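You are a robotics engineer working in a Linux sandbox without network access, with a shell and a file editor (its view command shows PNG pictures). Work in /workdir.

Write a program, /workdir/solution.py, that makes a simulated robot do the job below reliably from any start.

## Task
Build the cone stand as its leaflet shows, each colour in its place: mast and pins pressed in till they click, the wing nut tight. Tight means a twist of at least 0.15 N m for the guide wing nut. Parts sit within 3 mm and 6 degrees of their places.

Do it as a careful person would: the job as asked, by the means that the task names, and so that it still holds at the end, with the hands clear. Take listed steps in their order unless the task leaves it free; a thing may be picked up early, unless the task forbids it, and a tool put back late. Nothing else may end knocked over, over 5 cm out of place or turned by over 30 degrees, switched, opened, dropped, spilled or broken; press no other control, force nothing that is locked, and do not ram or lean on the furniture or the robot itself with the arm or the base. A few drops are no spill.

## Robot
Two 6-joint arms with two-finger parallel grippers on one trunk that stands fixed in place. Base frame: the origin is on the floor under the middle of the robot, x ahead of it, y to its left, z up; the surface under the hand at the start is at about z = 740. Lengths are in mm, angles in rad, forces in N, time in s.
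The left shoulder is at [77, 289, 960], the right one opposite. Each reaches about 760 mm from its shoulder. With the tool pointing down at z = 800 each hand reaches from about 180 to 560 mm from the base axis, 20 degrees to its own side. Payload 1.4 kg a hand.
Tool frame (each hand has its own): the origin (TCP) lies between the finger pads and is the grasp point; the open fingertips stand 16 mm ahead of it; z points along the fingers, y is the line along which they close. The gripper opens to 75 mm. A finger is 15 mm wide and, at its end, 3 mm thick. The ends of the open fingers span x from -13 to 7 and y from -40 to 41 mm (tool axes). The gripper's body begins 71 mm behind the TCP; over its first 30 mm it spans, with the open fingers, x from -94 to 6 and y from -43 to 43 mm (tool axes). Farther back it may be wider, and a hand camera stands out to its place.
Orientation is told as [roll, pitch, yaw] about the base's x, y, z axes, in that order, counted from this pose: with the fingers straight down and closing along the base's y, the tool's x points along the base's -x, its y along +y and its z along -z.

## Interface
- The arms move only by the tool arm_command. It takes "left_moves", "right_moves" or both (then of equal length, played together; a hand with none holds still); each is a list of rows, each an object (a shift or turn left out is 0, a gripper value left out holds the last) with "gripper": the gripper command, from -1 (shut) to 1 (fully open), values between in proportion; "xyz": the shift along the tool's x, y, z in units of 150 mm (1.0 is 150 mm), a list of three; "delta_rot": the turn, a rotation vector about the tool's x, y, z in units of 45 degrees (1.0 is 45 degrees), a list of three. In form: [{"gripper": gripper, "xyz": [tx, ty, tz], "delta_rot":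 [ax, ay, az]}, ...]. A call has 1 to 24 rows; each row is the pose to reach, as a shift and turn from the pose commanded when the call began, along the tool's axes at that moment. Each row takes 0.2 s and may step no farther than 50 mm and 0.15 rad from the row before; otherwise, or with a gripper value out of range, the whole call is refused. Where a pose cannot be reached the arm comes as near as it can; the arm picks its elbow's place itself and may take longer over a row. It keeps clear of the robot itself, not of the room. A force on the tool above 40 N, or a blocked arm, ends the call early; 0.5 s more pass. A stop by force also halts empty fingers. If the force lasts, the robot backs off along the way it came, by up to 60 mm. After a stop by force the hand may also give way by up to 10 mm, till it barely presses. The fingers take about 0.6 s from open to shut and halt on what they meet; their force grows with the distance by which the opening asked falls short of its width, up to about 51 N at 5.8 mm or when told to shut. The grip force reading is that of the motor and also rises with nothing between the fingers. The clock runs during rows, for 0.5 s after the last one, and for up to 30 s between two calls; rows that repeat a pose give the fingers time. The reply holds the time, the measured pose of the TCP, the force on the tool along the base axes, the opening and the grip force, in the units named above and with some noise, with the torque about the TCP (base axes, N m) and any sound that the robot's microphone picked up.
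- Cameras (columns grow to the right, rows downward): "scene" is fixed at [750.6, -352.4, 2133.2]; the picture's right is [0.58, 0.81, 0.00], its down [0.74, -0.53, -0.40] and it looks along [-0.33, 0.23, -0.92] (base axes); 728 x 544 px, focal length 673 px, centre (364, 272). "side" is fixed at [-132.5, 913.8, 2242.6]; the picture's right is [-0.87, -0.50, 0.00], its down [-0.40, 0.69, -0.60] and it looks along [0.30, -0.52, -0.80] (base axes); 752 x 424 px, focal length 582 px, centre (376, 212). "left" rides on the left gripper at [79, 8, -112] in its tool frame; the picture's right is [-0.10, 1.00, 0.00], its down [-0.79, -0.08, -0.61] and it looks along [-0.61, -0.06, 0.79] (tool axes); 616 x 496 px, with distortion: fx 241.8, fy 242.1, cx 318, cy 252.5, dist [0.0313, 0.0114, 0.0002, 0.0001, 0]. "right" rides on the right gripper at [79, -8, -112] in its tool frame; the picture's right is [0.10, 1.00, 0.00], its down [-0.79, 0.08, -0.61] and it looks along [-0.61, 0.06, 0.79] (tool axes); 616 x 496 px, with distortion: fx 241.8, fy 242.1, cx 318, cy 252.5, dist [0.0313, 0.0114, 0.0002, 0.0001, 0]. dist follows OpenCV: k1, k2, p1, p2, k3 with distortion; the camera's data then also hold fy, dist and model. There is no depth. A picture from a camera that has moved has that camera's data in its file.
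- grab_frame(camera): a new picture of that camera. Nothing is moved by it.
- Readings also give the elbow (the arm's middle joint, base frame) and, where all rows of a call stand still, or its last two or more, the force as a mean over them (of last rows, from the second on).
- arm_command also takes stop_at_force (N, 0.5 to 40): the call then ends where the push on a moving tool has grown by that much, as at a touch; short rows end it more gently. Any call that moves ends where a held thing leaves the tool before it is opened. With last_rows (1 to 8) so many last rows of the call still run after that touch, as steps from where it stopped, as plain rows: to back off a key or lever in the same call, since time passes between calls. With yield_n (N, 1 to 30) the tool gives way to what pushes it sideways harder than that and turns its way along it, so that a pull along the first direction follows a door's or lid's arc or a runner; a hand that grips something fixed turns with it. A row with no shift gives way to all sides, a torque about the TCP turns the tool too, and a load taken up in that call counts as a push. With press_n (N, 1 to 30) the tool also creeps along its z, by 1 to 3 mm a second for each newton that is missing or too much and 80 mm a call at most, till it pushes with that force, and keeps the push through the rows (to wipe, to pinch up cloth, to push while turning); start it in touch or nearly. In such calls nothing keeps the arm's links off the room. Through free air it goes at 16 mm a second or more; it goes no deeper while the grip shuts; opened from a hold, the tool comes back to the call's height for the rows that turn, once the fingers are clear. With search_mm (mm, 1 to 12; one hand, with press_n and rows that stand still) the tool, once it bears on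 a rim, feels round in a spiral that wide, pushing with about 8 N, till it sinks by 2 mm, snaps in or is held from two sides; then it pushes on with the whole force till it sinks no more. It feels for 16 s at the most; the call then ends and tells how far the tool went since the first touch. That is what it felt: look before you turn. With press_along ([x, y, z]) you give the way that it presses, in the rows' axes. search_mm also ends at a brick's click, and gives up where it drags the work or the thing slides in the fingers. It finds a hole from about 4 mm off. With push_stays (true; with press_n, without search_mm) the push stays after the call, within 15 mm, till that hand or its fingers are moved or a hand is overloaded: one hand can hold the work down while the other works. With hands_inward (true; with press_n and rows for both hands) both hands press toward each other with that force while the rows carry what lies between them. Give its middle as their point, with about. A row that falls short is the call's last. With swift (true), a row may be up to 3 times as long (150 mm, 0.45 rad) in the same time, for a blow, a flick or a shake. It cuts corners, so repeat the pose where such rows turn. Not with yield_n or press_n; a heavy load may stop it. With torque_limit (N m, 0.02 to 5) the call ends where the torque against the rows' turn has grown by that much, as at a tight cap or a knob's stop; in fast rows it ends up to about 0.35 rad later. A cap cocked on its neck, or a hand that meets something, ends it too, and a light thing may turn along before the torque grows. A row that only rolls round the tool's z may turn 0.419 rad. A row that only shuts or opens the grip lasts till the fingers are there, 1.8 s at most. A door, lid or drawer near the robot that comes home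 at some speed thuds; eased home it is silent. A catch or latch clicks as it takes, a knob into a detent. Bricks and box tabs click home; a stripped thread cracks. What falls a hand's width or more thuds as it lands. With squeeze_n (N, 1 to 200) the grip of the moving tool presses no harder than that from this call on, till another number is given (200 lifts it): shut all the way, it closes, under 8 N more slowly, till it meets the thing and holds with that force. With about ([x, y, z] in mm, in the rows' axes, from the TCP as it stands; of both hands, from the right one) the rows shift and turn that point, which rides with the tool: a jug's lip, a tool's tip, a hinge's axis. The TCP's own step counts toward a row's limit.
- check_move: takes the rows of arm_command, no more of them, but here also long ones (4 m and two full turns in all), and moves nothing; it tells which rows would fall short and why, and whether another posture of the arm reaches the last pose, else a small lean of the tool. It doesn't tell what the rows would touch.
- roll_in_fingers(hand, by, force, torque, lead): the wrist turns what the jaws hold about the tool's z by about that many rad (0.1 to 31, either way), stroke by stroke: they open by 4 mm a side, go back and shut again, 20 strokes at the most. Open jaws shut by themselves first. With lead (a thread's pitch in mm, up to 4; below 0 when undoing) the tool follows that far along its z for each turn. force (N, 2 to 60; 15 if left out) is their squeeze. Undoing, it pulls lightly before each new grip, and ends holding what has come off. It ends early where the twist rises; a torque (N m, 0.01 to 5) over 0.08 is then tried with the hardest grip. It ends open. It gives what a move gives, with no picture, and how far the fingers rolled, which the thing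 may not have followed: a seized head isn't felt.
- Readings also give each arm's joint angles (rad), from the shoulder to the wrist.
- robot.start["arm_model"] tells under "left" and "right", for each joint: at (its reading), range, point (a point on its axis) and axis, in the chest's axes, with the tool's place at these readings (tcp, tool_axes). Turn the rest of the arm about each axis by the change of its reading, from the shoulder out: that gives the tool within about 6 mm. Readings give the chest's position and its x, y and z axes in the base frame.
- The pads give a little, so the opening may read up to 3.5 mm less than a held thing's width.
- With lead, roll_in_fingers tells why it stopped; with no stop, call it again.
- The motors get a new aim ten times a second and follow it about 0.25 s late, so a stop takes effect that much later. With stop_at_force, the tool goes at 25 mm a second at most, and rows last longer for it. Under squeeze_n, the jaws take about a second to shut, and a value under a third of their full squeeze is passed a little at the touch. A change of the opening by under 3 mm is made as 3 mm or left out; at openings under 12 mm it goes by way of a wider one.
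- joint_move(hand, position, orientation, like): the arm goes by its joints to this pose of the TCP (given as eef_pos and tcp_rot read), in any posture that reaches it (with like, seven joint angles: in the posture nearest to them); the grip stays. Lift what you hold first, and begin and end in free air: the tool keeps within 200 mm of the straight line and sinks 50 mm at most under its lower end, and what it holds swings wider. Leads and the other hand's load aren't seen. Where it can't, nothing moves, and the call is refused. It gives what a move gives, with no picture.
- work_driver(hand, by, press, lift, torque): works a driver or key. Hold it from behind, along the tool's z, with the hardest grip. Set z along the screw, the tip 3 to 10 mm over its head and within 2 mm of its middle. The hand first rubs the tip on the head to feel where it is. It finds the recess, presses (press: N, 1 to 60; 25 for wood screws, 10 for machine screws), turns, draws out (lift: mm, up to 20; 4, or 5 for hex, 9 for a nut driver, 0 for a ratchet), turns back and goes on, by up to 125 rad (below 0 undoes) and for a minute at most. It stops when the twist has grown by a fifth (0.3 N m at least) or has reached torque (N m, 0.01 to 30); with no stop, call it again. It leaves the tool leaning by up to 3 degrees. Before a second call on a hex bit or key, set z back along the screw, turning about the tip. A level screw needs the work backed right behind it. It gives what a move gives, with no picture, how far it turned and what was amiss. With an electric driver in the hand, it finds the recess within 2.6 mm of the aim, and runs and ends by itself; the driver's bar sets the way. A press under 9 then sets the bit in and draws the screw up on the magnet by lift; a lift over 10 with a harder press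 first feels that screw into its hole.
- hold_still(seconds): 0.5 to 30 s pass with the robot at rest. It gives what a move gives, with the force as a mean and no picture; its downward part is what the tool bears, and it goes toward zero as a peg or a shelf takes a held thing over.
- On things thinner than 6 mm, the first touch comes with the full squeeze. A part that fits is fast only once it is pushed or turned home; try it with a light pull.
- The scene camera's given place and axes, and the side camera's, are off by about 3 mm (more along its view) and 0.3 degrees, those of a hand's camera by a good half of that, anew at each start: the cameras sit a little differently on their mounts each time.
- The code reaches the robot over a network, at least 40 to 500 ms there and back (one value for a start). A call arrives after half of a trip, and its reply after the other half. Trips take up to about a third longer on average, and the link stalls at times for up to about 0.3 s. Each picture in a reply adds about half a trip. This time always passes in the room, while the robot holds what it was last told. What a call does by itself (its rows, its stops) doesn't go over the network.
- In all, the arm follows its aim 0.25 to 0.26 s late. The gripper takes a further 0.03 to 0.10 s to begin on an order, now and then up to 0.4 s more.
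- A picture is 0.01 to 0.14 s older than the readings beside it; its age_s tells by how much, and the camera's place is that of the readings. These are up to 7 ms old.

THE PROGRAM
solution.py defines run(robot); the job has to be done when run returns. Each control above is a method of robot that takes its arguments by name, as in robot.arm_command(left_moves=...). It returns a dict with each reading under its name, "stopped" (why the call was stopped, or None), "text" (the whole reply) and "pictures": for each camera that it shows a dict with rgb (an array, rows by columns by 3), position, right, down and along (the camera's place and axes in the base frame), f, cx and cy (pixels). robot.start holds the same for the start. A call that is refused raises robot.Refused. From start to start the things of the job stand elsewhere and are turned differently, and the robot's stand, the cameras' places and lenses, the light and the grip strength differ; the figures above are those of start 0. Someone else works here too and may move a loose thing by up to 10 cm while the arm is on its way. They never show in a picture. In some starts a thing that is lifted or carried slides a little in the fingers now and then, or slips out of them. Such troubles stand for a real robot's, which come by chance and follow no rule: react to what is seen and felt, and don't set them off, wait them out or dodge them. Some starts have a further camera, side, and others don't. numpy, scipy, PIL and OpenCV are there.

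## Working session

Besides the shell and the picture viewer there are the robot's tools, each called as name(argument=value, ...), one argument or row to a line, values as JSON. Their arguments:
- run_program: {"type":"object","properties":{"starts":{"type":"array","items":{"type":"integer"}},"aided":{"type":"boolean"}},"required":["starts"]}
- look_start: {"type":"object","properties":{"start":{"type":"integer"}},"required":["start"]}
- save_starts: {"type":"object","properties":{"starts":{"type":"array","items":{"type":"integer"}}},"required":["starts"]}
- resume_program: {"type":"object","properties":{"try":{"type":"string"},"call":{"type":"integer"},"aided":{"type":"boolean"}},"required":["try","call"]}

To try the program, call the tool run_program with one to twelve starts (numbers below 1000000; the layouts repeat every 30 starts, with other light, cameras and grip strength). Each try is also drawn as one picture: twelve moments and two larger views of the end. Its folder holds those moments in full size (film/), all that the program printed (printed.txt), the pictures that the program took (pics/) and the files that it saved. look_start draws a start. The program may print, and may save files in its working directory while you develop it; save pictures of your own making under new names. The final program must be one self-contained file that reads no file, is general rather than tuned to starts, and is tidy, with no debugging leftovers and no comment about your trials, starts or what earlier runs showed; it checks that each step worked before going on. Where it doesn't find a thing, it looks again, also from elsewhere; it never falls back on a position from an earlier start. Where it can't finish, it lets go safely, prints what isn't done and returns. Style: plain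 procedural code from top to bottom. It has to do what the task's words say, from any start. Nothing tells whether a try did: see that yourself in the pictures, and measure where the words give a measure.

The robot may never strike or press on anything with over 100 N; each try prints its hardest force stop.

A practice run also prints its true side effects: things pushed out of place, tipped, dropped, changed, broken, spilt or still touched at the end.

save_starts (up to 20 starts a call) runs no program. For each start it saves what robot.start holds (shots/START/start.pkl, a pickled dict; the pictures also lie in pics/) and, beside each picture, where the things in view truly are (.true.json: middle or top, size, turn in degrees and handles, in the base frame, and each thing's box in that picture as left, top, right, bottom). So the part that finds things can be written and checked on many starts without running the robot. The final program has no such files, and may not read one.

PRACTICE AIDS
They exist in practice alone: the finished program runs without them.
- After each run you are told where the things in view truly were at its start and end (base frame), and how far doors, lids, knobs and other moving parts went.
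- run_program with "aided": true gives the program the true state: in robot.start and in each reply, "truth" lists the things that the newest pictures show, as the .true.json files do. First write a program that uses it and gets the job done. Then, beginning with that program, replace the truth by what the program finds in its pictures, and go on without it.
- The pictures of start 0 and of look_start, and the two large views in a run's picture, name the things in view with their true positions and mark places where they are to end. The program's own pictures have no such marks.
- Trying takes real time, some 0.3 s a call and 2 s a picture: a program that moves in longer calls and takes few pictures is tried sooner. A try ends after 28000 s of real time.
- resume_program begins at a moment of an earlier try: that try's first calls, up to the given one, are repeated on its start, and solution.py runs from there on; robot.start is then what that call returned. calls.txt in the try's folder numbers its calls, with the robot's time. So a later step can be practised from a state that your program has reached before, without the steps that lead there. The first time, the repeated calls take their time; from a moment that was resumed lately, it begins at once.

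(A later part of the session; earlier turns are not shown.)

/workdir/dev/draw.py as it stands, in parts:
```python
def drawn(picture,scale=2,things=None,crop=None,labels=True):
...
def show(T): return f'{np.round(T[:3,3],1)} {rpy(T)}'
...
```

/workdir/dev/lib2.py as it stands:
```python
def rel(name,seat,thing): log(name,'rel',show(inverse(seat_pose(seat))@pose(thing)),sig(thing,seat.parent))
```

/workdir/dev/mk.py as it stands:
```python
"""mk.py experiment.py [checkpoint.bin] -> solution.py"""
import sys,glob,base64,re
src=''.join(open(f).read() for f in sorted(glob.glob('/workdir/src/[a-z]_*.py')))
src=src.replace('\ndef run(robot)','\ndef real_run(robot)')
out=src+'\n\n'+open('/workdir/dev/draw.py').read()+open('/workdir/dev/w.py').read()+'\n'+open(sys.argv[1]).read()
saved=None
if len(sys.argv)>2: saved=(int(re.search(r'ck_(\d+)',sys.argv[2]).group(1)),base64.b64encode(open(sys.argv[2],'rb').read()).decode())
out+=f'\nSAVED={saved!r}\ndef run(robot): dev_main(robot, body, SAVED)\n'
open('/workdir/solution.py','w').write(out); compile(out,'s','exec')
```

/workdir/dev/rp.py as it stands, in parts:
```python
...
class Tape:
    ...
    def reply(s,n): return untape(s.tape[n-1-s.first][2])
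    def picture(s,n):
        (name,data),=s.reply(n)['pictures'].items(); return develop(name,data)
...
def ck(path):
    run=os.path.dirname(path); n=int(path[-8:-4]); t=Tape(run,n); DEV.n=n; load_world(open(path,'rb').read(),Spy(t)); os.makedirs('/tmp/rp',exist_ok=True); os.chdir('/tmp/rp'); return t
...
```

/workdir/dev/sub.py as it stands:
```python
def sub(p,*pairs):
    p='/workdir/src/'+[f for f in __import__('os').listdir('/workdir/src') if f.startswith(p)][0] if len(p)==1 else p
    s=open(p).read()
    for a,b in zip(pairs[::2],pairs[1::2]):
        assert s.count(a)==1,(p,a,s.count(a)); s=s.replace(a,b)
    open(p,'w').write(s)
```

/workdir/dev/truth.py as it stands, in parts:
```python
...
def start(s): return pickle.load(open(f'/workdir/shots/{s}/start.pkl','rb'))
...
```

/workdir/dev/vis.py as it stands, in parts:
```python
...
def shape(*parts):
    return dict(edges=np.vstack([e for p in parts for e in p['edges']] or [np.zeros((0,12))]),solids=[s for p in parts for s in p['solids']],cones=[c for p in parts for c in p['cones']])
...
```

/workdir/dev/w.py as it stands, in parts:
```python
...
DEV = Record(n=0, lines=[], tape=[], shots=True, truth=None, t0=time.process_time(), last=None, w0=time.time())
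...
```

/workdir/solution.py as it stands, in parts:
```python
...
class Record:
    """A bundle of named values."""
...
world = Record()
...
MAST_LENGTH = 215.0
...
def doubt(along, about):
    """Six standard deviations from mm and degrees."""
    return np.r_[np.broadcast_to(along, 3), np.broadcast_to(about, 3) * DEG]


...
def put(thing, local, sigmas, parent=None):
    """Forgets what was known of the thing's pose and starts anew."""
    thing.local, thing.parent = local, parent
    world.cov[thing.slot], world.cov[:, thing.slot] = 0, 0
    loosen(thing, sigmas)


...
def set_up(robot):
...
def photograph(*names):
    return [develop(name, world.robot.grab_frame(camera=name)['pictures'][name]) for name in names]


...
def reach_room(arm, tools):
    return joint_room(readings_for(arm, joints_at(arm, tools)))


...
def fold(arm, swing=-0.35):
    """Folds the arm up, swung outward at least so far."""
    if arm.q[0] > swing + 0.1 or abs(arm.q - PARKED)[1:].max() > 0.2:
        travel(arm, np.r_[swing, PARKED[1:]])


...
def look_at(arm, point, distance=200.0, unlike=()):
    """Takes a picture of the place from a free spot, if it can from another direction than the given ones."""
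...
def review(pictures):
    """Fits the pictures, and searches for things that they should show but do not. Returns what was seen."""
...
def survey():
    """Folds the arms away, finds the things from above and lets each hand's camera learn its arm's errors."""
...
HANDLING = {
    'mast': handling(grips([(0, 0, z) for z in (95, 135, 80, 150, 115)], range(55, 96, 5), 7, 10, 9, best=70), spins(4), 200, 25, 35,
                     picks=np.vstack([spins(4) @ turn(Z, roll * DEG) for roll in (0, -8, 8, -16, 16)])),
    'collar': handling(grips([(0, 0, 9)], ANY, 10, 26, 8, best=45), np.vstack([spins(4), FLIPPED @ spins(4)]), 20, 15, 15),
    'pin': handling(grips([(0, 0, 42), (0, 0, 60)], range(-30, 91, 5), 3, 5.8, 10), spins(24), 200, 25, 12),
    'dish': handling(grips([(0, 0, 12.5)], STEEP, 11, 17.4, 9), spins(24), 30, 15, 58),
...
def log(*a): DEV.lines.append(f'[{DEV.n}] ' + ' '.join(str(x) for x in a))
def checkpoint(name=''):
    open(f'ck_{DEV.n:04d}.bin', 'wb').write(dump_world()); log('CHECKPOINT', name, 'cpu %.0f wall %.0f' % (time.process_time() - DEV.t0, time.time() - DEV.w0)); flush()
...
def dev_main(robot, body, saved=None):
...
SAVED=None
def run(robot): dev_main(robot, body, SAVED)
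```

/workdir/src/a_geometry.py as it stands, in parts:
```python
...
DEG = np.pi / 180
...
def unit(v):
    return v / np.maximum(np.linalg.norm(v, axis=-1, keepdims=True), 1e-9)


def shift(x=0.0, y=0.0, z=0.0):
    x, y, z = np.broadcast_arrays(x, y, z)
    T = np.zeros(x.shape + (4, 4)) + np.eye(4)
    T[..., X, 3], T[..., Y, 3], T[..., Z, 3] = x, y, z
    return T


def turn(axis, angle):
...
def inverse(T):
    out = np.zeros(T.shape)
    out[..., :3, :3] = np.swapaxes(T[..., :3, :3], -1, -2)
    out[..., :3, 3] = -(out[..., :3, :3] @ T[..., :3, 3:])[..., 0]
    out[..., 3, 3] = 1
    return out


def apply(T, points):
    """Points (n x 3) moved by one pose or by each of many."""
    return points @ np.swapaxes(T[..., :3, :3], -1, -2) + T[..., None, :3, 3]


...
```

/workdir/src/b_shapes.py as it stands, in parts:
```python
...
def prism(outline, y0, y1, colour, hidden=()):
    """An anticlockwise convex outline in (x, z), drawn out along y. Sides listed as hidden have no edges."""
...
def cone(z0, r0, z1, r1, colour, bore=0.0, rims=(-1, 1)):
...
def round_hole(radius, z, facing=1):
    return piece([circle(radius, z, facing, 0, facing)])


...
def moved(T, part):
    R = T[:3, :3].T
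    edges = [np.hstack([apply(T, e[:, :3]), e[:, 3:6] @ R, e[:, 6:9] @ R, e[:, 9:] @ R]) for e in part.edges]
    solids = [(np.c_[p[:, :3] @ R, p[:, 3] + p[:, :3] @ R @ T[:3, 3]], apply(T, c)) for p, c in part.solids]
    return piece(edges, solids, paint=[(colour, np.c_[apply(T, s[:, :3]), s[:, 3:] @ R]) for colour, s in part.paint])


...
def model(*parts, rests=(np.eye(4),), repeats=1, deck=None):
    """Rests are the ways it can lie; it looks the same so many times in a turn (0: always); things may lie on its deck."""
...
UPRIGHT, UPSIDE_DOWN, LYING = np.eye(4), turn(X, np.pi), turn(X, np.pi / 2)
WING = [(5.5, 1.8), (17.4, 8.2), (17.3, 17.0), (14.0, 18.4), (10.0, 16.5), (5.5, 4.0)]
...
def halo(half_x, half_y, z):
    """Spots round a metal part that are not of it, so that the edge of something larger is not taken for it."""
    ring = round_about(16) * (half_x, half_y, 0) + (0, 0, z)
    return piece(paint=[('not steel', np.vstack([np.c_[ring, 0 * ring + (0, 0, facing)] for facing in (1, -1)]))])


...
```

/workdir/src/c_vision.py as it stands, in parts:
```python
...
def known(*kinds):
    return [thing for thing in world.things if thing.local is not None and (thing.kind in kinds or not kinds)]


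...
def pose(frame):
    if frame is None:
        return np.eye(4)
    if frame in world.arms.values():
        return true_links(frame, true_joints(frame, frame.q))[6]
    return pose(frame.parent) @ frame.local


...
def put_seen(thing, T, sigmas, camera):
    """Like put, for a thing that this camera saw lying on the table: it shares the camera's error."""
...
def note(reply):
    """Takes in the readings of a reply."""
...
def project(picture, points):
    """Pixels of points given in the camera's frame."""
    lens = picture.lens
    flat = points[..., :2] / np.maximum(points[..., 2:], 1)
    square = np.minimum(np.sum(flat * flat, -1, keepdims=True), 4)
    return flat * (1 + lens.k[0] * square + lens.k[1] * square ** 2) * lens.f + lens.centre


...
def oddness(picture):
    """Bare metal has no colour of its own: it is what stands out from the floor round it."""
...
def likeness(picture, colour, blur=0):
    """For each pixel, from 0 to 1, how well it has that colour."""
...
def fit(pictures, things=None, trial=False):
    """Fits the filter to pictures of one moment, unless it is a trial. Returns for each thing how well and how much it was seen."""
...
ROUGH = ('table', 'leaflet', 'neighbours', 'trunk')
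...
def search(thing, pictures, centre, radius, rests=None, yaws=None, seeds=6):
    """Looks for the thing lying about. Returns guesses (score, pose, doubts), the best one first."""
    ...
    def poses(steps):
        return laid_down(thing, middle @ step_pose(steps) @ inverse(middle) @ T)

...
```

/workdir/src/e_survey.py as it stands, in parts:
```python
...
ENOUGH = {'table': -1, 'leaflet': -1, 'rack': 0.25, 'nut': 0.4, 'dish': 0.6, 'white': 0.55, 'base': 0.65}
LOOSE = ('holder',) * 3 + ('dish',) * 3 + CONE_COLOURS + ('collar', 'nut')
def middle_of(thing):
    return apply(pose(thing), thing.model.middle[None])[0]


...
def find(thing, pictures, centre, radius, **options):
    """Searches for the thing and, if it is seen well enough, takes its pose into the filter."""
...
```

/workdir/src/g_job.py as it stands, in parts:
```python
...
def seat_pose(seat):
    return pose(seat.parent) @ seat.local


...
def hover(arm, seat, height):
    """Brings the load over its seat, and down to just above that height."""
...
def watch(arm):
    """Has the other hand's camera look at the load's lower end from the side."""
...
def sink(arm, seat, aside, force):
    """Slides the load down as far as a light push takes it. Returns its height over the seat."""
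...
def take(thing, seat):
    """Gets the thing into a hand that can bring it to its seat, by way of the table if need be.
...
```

View /tmp/a.png

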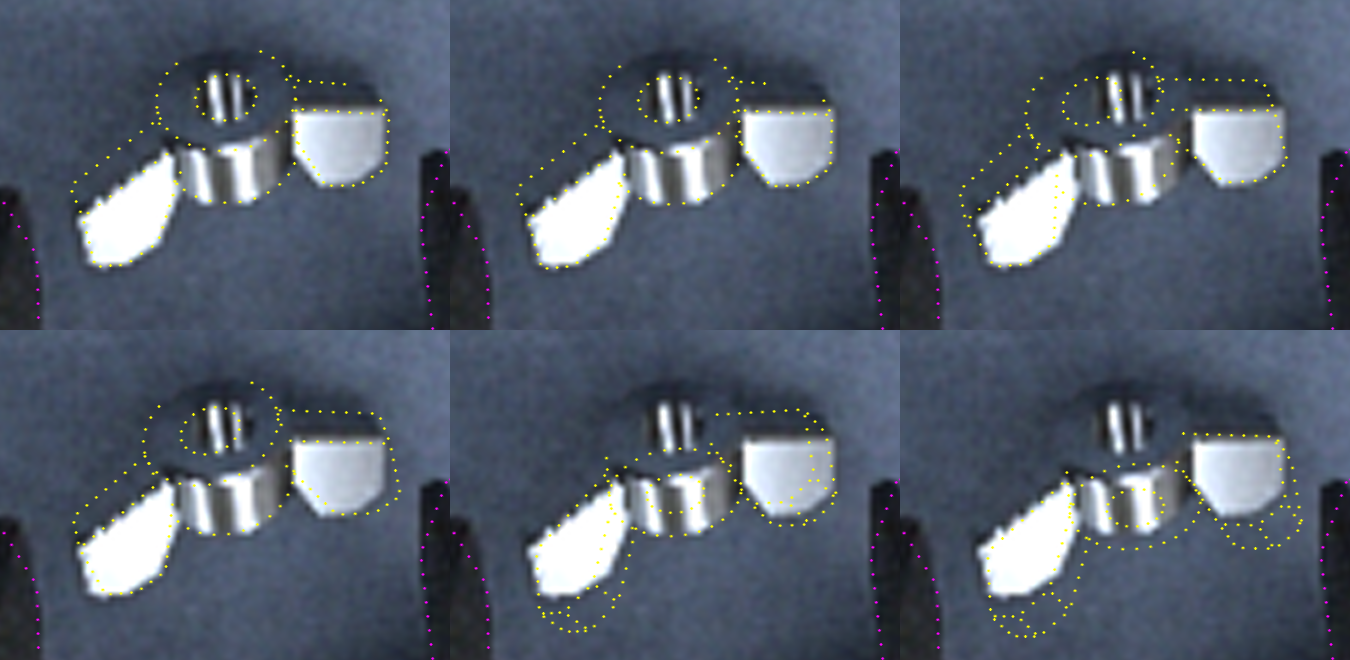

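```bash
cd /workdir/dev && cat > e1.py <<'E'
from sub import sub
sub('b',"""    'nut': model(cone(0, 7.1, 8.2, 7.1, 'steel', bore=3.1), round_hole(3.1, 0, -1), round_hole(3.1, 8.2),
                 *[moved(turn(Z, a), prism(WING, -2.25, 2.25, 'steel', hidden=(5,))) for a in (0, np.pi)],
                 halo(23, 15, 0), moved(shift(z=10) @ LYING, halo(24, 17, 0)), rests=(LYING, UPRIGHT, turn(X, 115 * DEG), UPSIDE_DOWN), repeats=2),
""","""    'nut': model(cone(0, 7.1, 8.2, 7.1, 'chrome', bore=3.1), round_hole(3.1, 0, -1), round_hole(3.1, 8.2),
                 *[moved(turn(Z, a), prism(WING, -2.25, 2.25, 'chrome', hidden=(5,))) for a in (0, np.pi)],
                 halo(23, 15, 0), moved(shift(z=10) @ LYING, halo(24, 17, 0)), repeats=2,
                 rests=(LYING, UPRIGHT, turn(X, 115 * DEG), UPSIDE_DOWN, *LYING @ turn(Z, np.array([-16, -8, 8, 16]) * DEG))),
""")
sub('c',"""        elif colour == 'steel':
            alike = oddness(picture)
""","""        elif colour == 'chrome':
            alike = likeness(picture, 'steel')
        elif colour == 'steel':
            alike = oddness(picture)
""","""        facing = np.clip(np.sum(unit(eyes - spots[:, :3]) * spots[:, 3:], -1), 0, 0.6)
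""","""        sight = unit(eyes - spots[:, :3])
        facing = np.sum(sight * spots[:, 3:], -1)
        rising = np.sum((2 * facing[..., None] * spots[:, 3:] - sight) * poses[:, None, Z, :3], -1)
        facing = np.clip(facing, 0, 0.6) * (np.clip(0.5 + 3 * rising, -0.3, 1) if colour == 'chrome' else 1)
""","weight = weight + facing.sum(1)\n    return total","weight = weight + abs(facing).sum(1)\n    return total",
'''whether the shape's faces have their colours."""''','''whether the shape's faces have their colours. Chrome that mirrors the floor looks like it."""''',
"""    leans = (np.ptp(around) > 0 and thing.kind != 'mast' or thing.kind == 'nut') and not shape.deck and thing.kind not in ROUGH
""","""    leans = np.ptp(around) > 0 and not shape.deck and thing.kind not in ('mast', *ROUGH)
""","""    tilted = np.hypot(step[3], step[4]) > 5 * DEG or thing.kind == 'nut'
""","""    tilted = np.hypot(step[3], step[4]) > 5 * DEG
""","lean = 6 if tilted else 3 if leans else 0.15","lean = 6 if tilted else 3 if leans or thing.kind == 'nut' else 0.15")
sub('e','''    guesses = search(thing, pictures, np.array(centre, float), radius, **options)
    if not guesses or guesses[0][0] < ENOUGH.get(thing.kind, 0.5):
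        return False
    put_seen(thing, *guesses[0][1:], pictures[-1].camera)
''','''    guesses = search(thing, pictures, np.array(centre, float), radius, **options)
    guesses = [guess for guess in guesses if guess[0] > max(ENOUGH.get(thing.kind, 0.5), guesses[0][0] - 0.1)]
    if not guesses:
        return False

    def merit(guess):
        put_seen(thing, *guess[1:], pictures[-1].camera)
        return guess[0] + 0.5 * fit(pictures[-1:], [thing], trial=True).get(thing, (0, 0))[0]

    put_seen(thing, *max(guesses, key=merit)[1:], pictures[-1].camera)
''')
E
python3 e1.py; cat > nutset.py <<'E'
def replay(ckp,run,n):
    ck(ckp); t=Tape(run)
    for m in range(t.first+1,n+1):
        name,k,rep=t.tape[m-1-t.first]
        if name!='grab_frame': note(t.reply(m))
    p=t.picture(n); fit([p],[x for x in known() if x.kind!='nut']); return p
R='/workdir/runs/'
SET=[(R+'026_start0/ck_0135.bin',R+'027_start0',140),(R+'026_start0/ck_0135.bin',R+'027_start0',142),(R+'026_start0/ck_0135.bin',R+'026_start0',135),
     (R+'024_start0/ck_0114.bin',R+'025_start0',116),(R+'024_start0/ck_0114.bin',R+'025_start0',118),(R+'024_start0/ck_0114.bin',R+'024_start0',114)]
def crop(p,thing,half=40,scale=5):
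    c=project(p,apply(inverse(p.pose),middle_of(thing)[None]))[0].astype(int); im=drawn(p,scale,[thing],labels=False)
    im=cv2.copyMakeBorder(im,*[half*scale]*4,cv2.BORDER_CONSTANT); return im[c[1]*scale:(c[1]+2*half)*scale,c[0]*scale:(c[0]+2*half)*scale]
E
cat > t2.py <<'E'
import rp
exec(open('nutset.py').read()); ims=[]
for c,r,n in SET:
    if c.startswith(r): t=ck(c); p=t.picture(n)
    else: p=replay(c,r,n)
    nut,=known('nut'); t0=time.time(); c=middle_of(nut)
    for g in search(nut,[p],c,25,seeds=10)[:4]: print('   %.2f'%g[0],show(g[1]))
    find(nut,[p],c,25,seeds=10); print(n,show(pose(nut)),'%.1fs'%(time.time()-t0),DEV.lines[-1]); ims.append(crop(p,nut))
cv2.imwrite('/tmp/a.png',np.vstack([np.hstack(ims[:3]),np.hstack(ims[3:6])]))
E
OMP_NUM_THREADS=1 python3 t2.py
```

```text
   0.56 [296.5  49.6 747.1] [90.   0.  63.4]
   0.54 [311.5  52.  740. ] [  0.    0.  138.3]
   0.54 [303.6  59.3 758.4] [180.    0.    5.2]
   0.51 [302.8  57.6 758.4] [-180.     0.   114.8]
140 [296.4  49.4 746.8] [90.3  1.3 60.3] 3.2s [135]   fit left nut:0.59/113
   0.70 [297.9  51.9 747. ] [90. 16. 43.]
   0.61 [297.3  51.2 747. ] [90.   8.  51.9]
   0.51 [296.3  56.4 758.4] [180.    0.  139.4]
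   0.51 [301.1  61.5 758.4] [180.    0.    6.7]
142 [298.4  52.  746.9] [90.7 17.  41.8] 3.2s [135]   fit left nut:0.77/116
   0.64 [297.1  51.  747. ] [90.   8.  50.7]
   0.53 [310.8  52.3 740. ] [  0.    0.  134.1]
   0.52 [288.4  37.7 749.9] [115.    0.  106.2]
   0.51 [302.3  58.6 758.4] [ 180.     0.  -177.1]
135 [296.9  50.2 746.8] [90.1 10.3 51. ] 3.1s [135]   fit right nut:0.63/109
   0.40 [ 508.7 -414.4  749.9] [ 115.     0.  -113.6]
   0.35 [ 517.9 -387.3  746.8] [ 90.  -16.  -16.2]
   0.34 [ 515.4 -396.8  749.9] [115.    0.  -75.7]
   0.32 [ 500.2 -397.1  749.9] [115.    0.   66.9]
116 [ 508.1 -414.6  749.5] [ 114.7   -0.  -112.1] 3.8s [114]   fit right nut:0.51/68
   0.36 [ 497.  -396.3  757.2] [155.2  -6.2  56.1]
   0.33 [ 515.2 -399.2  749.9] [115.    0.  -86.4]
   0.31 [ 508.8 -413.8  749.9] [ 115.     0.  -108.6]
   0.27 [ 504.9 -395.8  740. ] [ 0.   0.  -3.9]
118 [ 500.6 -397.9  747.7] [109.8  -0.9  70.5] 3.6s [114]   fit right boar:0.88/158 hold:0.71/40 pin:0.73/144 pin:0.86/121 pin:0.75/147
   0.43 [ 499.3 -395.6  747.1] [90.   0.  60.1]
   0.40 [ 504.6 -394.4  746.8] [ 90.  -16.   51.7]
   0.40 [ 495. -402.  747.] [90.   8.  56.4]
   0.39 [ 498.4 -392.4  746.8] [ 90.  -16.   57.8]
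114 [ 500.2 -397.4  746.7] [93.4  1.3 66.2] 3.8s [114]   fit right nut:0.50/98
```

View /tmp/a.png

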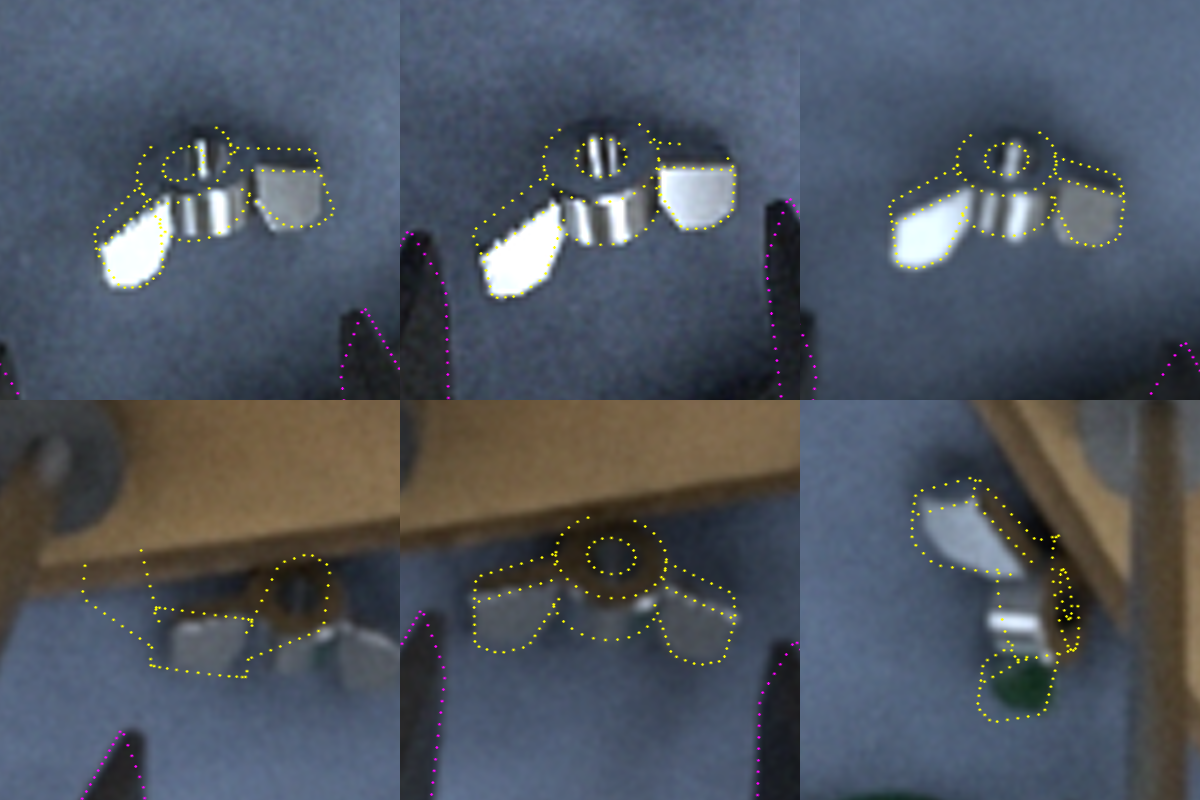

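```bash
cd /workdir/dev && cat lib2.py > x10.py && cat >> x10.py <<'E'
def gather(robot):
    set_up(robot); survey(); checkpoint('survey')
    nut,=[t for t in world.things if t.kind=='nut']; nut.local=None; arm=world.arms['right']
    fold(arm,-1.3); scene=photograph('scene'); checkpoint('scene')
    spots=[]
    for score,T,_ in search(nut,scene,pose(world.base)[:3,3]+(0,-260,0),(330,260),rests=nut.model.rests[:2],seeds=25):
        c=apply(T,nut.model.middle[None])[0]
        if all(np.linalg.norm(c-o)>60 for o in spots) and len(spots)<3: spots.append(c); log('cand %.2f'%score,c)
    for i,c in enumerate(spots):
        p=look_at(arm,c,150)
        if not p: continue
        review([p]); checkpoint('look %d'%i)
        g=search(nut,[p],c,35,rests=nut.model.rests[:3])
        log('close',g[0][0] if g else None)
        if g and g[0][0]>0.3:
            c=apply(g[0][1],nut.model.middle[None])[0]; ds=[p.direction]
            for d in (125,125):
                p=look_at(arm,c,d,ds,steep=0.85)
                if p: review([p]); ds.append(p.direction); checkpoint('more %d'%i)
            if g[0][0]>0.42: break
def body(robot):
    mast,=known('mast'); nut,=known('nut'); how=HANDLING['nut']
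    put(nut,shift(298.3,52,746.9)@turn(Z,42.3*DEG)@turn(Y,16*DEG)@LYING,doubt((1,1,.5),2))
    seat=Record(parent=mast,local=shift(z=MAST_LENGTH+14))
    arm,seat=take(nut,seat); hover(arm,seat,8); checkpoint('above nut')
    sink(arm,seat,(0,0),3); watch(arm); rel('watch',seat,nut)
    yaws=np.arange(-180,181,10); tools=seat_pose(seat)@turn(Z,yaws*DEG)@shift(z=5)@inverse(nut.local); log('range',yaws[reach_room(arm,tools)>0.02])
E
python3 - <<'E'
s=open('mk.py').read()
s=s.replace("def run(robot): dev_main(robot, body, SAVED)","def run(robot): dev_main(robot, body, SAVED) if robot.start['t']>1 or 'gather' not in globals() else dev_main(robot, gather)").replace("out+=f'\\nSAVED={saved!r}\\n","out+=f'\\nSAVED={saved!r}\\n'+\"").replace("gather)\\n'","gather)\\n\"")
open('mk.py','w').write(s)
E
tail -3 mk.py; python3 mk.py x10.py ../runs/026_start0/ck_0135.bin && tail -n1 ../solution.py; python3 - <<'E'
import numpy as np
from scipy.spatial.transform import Rotation as R
print(R.from_euler('xyz',[90,16,42.3],degrees=True).as_matrix()-(R.from_euler('z',42.3,degrees=True)*R.from_euler('y',16,degrees=True)*R.from_euler('x',90,degrees=True)).as_matrix())
E
```

```text
if len(sys.argv)>2: saved=(int(re.search(r'ck_(\d+)',sys.argv[2]).group(1)),base64.b64encode(open(sys.argv[2],'rb').read()).decode())
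out+=f'\nSAVED={saved!r}\n'+"def run(robot): dev_main(robot, body, SAVED) if robot.start['t']>1 or 'gather' not in globals() else dev_main(robot, gather)\n"
open('/workdir/solution.py','w').write(out); compile(out,'s','exec')
def run(robot): dev_main(robot, body, SAVED) if robot.start['t']>1 or 'gather' not in globals() else dev_main(robot, gather)
[[ 0.00000000e+00  2.77555756e-17  0.00000000e+00]
 [ 1.11022302e-16  5.55111512e-17  0.00000000e+00]
 [-5.55111512e-17  0.00000000e+00 -1.11022302e-16]]
```

```bash
cd /workdir/dev && cat > e1.py <<'E'
from sub import sub
sub('e',"CONE_COLOURS + ('collar', 'nut')","CONE_COLOURS + ('collar',)","rests=None if thing.kind == 'nut' else thing.model.rests[:1])","rests=thing.model.rests[:1])","('board', 'rack', 'mast', 'guide') + LOOSE","('board', 'rack', 'mast', 'guide', 'nut') + LOOSE")
E
python3 e1.py && python3 mk.py x10.py ../runs/026_start0/ck_0135.bin && echo ok
```

```text
ok
```

resume_program(
  try="026_start0",
  call=135,
)

```text
start 0: the program ran to its end; ended at 337 s after 22 calls; force stops 0; side effects: cs nut is still touched; picture: runs/028_start0/film.png
truly, at the start (base frame, mm): stand base middle [431.0, -78.0, 762.0], turned -87.0 degrees; cone dish middle [235.0, 117.0, 748.0], turned 106.0 degrees; felt pad middle [313.0, -329.0, 760.0], turned 175.0 degrees; cone holder middle [568.0, -363.0, 765.0], turned -36.0 degrees; topstitch cone middle [370.0, 242.0, 798.0], turned -61.0 degrees; cone dish middle [352.0, 139.0, 748.0], turned -178.0 degrees; felt pad middle [307.0, -401.0, 760.0], turned 175.0 degrees; cone holder middle [205.0, -298.0, 773.0], turned -157.0 degrees; topstitch cone middle [570.0, 265.0, 798.0], turned -121.0 degrees; cone dish middle [471.0, 130.0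, 748.0], turned 180.0 degrees; felt pad middle [300.0, -472.0, 760.0], turned 175.0 degrees; cone holder middle [201.0, -472.0, 773.0], turned 108.0 degrees; topstitch cone middle [231.0, 228.0, 798.0], turned 128.0 degrees; mast collar middle [264.0, -235.0, 747.0], turned -93.0 degrees; thread guide middle [289.0, -95.0, 758.0], turned -90.0 degrees; brass washer middle [227.0, -393.0, 758.0], turned 175.0 degrees
truly, at the end (base frame, mm): stand base middle [431.0, -78.0, 762.0], turned -87.0 degrees; cone dish middle [235.0, 117.0, 748.0], turned 106.0 degrees; felt pad middle [313.0, -329.0, 760.0], turned 175.0 degrees; cone holder middle [568.0, -363.0, 765.0], turned -36.0 degrees; topstitch cone middle [370.0, 242.0, 798.0], turned -61.0 degrees; cone dish middle [352.0, 139.0, 748.0], turned -178.0 degrees; felt pad middle [307.0, -401.0, 760.0], turned 175.0 degrees; cone holder middle [205.0, -298.0, 773.0], turned -157.0 degrees; topstitch cone middle [570.0, 265.0, 798.0], turned -121.0 degrees; cone dish middle [471.0, 130.0, 748.0], turned 180.0 degrees; felt pad middle [300.0, -472.0, 760.0], turned 175.0 degrees; cone holder middle [201.0, -472.0, 773.0], turned 108.0 degrees; topstitch cone middle [231.0, 228.0, 798.0], turned 128.0 degrees; mast collar middle [264.0, -235.0, 747.0], turned -93.0 degrees; thread guide middle [440.0, -77.0, 970.0], turned -87.0 degrees; brass washer middle [475.0, -76.0, 981.0], turned -87.0 degrees
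```

```bash
cd /workdir && cat runs/028_start0/log.txt | cut -c1-200 | head -60; ls runs/028_start0 | tr '\n' ' '
```

```text
[135] PLAN nut right 27 2.9 [306.3  43.2 759.4] [180.   10.  -47.7]
[136]     r 17  t 295.5 [265.6, 27.5, 831.3] F [1.1, 3.2, 0.4] M [-0.08, -0.03, -0.03] w 46.5 0.0
[137]     r 16  t 299.4 [309.5, 44.1, 802.0] F [0.1, 1.4, 1.8] M [-0.03, -0.05, -0.04] w 46.5 0.0
[138]   fit right nut:0.65/115
[138] moved [0.3 0.1 0.4] [ 0.2 -1.2  0. ] [0.38 0.91 0.73 1.62 1.19 1.49]
[139]     r 4  t 301.6 [304.9, 50.1, 777.7] F [0.2, -0.7, 1.3] M [-0.04, -0.03, 0.02] w 46.5 0.1
[140]   fit right nut:0.68/122
[140] moved [ 0.4 -0.1  0.6] [-0.2 -1.4  0. ] [0.3  0.81 0.68 1.35 0.97 1.19]
[141]     r 3  t 303.4 [301.2, 53.5, 764.0] F [-4.1, -6.5, 1.9] M [0.03, -0.07, -0.04] w 46.5 0.0
[141]       off [-0.89  0.64  0.49]
[141] off [-1.2  0.2 -0.3] [-0.  -0.1 -0.2]
[142]     r 1 {'squeeze_n': 30} t 305.1 [303.1, 57.4, 767.7] F [-0.9, -2.4, 1.6] M [0.02, 0.0, -0.03] w 22.6 29.6
[143]     r 5  t 306.9 [303.4, 56.2, 782.2] F [0.2, -0.3, -1.6] M [-0.01, -0.08, 0.0] w 22.6 30.2
[144]   home nut 0.24 gain 0.04 [-1.44 -0.27 -1.63  0.69  1.72  1.44]
[144]   fit right whit:0.40/8 nut:0.38/133
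[144] in hand [ 3.2 -0.   3.1] [0.1 0.3 0.2] [0.23 0.82 0.72 1.28 0.78 0.61]
[145]     r 19  t 312.7 [239.1, 29.0, 936.7] F [-1.9, -1.3, -0.9] M [0.01, -0.09, 0.01] w 22.6 29.6
[146]     r 19  t 317.2 [377.6, -32.4, 1058.6] F [-5.1, -0.4, -2.1] M [-0.02, -0.04, 0.05] w 22.6 29.8
[147]     r 18  t 321.5 [472.2, -91.0, 1012.5] F [0.8, -0.5, 1.9] M [-0.11, 0.05, 0.02] w 22.6 29.3
[148]   home nut 0.11 gain 0.11 [-1.93 -0.14 -0.3   0.25  4.27  3.46]
[148]   fit right nut:0.45/132
[148] in hand [-0.2 -0.4  3.4] [1.  5.4 3.1] [0.28 1.12 1.13 1.85 0.96 0.73]
[148] rel [-0.5  0.9 19.3] [-5.2 -2.8  0.4] [0.39 1.14 1.22 1.85 0.97 0.79]
[148]       off [ 0.54 -0.84  3.3 ]
[149]     r 5  t 324.0 [469.2, -86.3, 1011.5] F [1.8, 0.3, -1.9] M [0.05, 0.0, 0.01] w 22.6 29.0
[149]       off [-1.15  1.22  0.32]
[150]   home nut 0.17 gain 0.07 [-1.41 -0.4   1.08  1.28  4.67  0.69]
[150]   fit right nut:0.44/132
[150] in hand [ 0.  -0.4  2.5] [1.3 6.3 3. ] [0.24 0.96 1.01 1.44 0.81 0.68]
[150] rel [ 2.  -1.5 17.4] [-1.7 -0.5  0.5] [0.33 0.98 1.09 1.44 0.82 0.74]
[150]       off [-2.04  1.4   5.4 ]
[151]     r 3  t 326.0 [473.4, -88.3, 1008.8] F [4.1, -1.2, -1.0] M [0.05, 0.06, 0.02] w 22.6 29.6
[151]       off [1.49 0.75 2.22]
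[152]     r 2  t 327.1 [471.8, -88.2, 1007.8] F [1.9, -0.4, -0.3] M [0.06, -0.02, 0.01] w 22.6 29.4
[152]       off [-0.08  0.6   1.33]
[152] CHECKPOINT above nut cpu 3 wall 83
[153]     r 4  t 328.7 [471.5, -89.1, 1000.7] F [0.4, -0.3, 2.1] M [0.09, 0.03, 0.03] w 22.6 30.1
[153]    sink [0.34 0.09 6.54] [-0.1  0.  -0.2]
[154]     r 4  t 330.2 [471.0, -89.2, 1000.2] F [-0.5, 0.6, 2.7] M [0.07, 0.07, 0.0] w 22.6 29.6
[155]     r 3  t 331.8 [470.8, -88.7, 1000.0] F [3.6, -1.6, 3.8] M [0.07, 0.05, 0.01] w 22.6 29.3
[155]    sink [ 0.51 -0.14  5.56] [-1.1  1.   0. ]
[156]     l 20  t 336.6 [474.2, -83.2, 1046.3] F [-5.5, 3.0, -2.8] M [0.0, 0.06, 0.02] w 29.4 0.1
[157]   home nut 0.22 gain 0.28 [-5.69 -0.08 -1.03  0.46 -0.83  0.48]
[157]   fit left nut:0.52/108
[157] in hand [-6.1 -0.8  0.7] [2.1 5.4 4.2] [0.3  0.82 0.63 1.66 0.87 0.82]
[157] watch rel [1.3 3.7 0.5] [-0.2 -0.1  0.6] [0.4  0.82 0.51 1.65 0.87 0.86]
[157] range [-130    0   10]
[157] CHECKPOINT end cpu 3 wall 120
calls.txt ck_0152.bin ck_0157.bin film film.png log.txt o0138_right.jpg o0140_right.jpg o0144_right.jpg o0148_right.jpg o0150_right.jpg o0157_left.jpg pics printed.txt solution.py tape.pkl 
```

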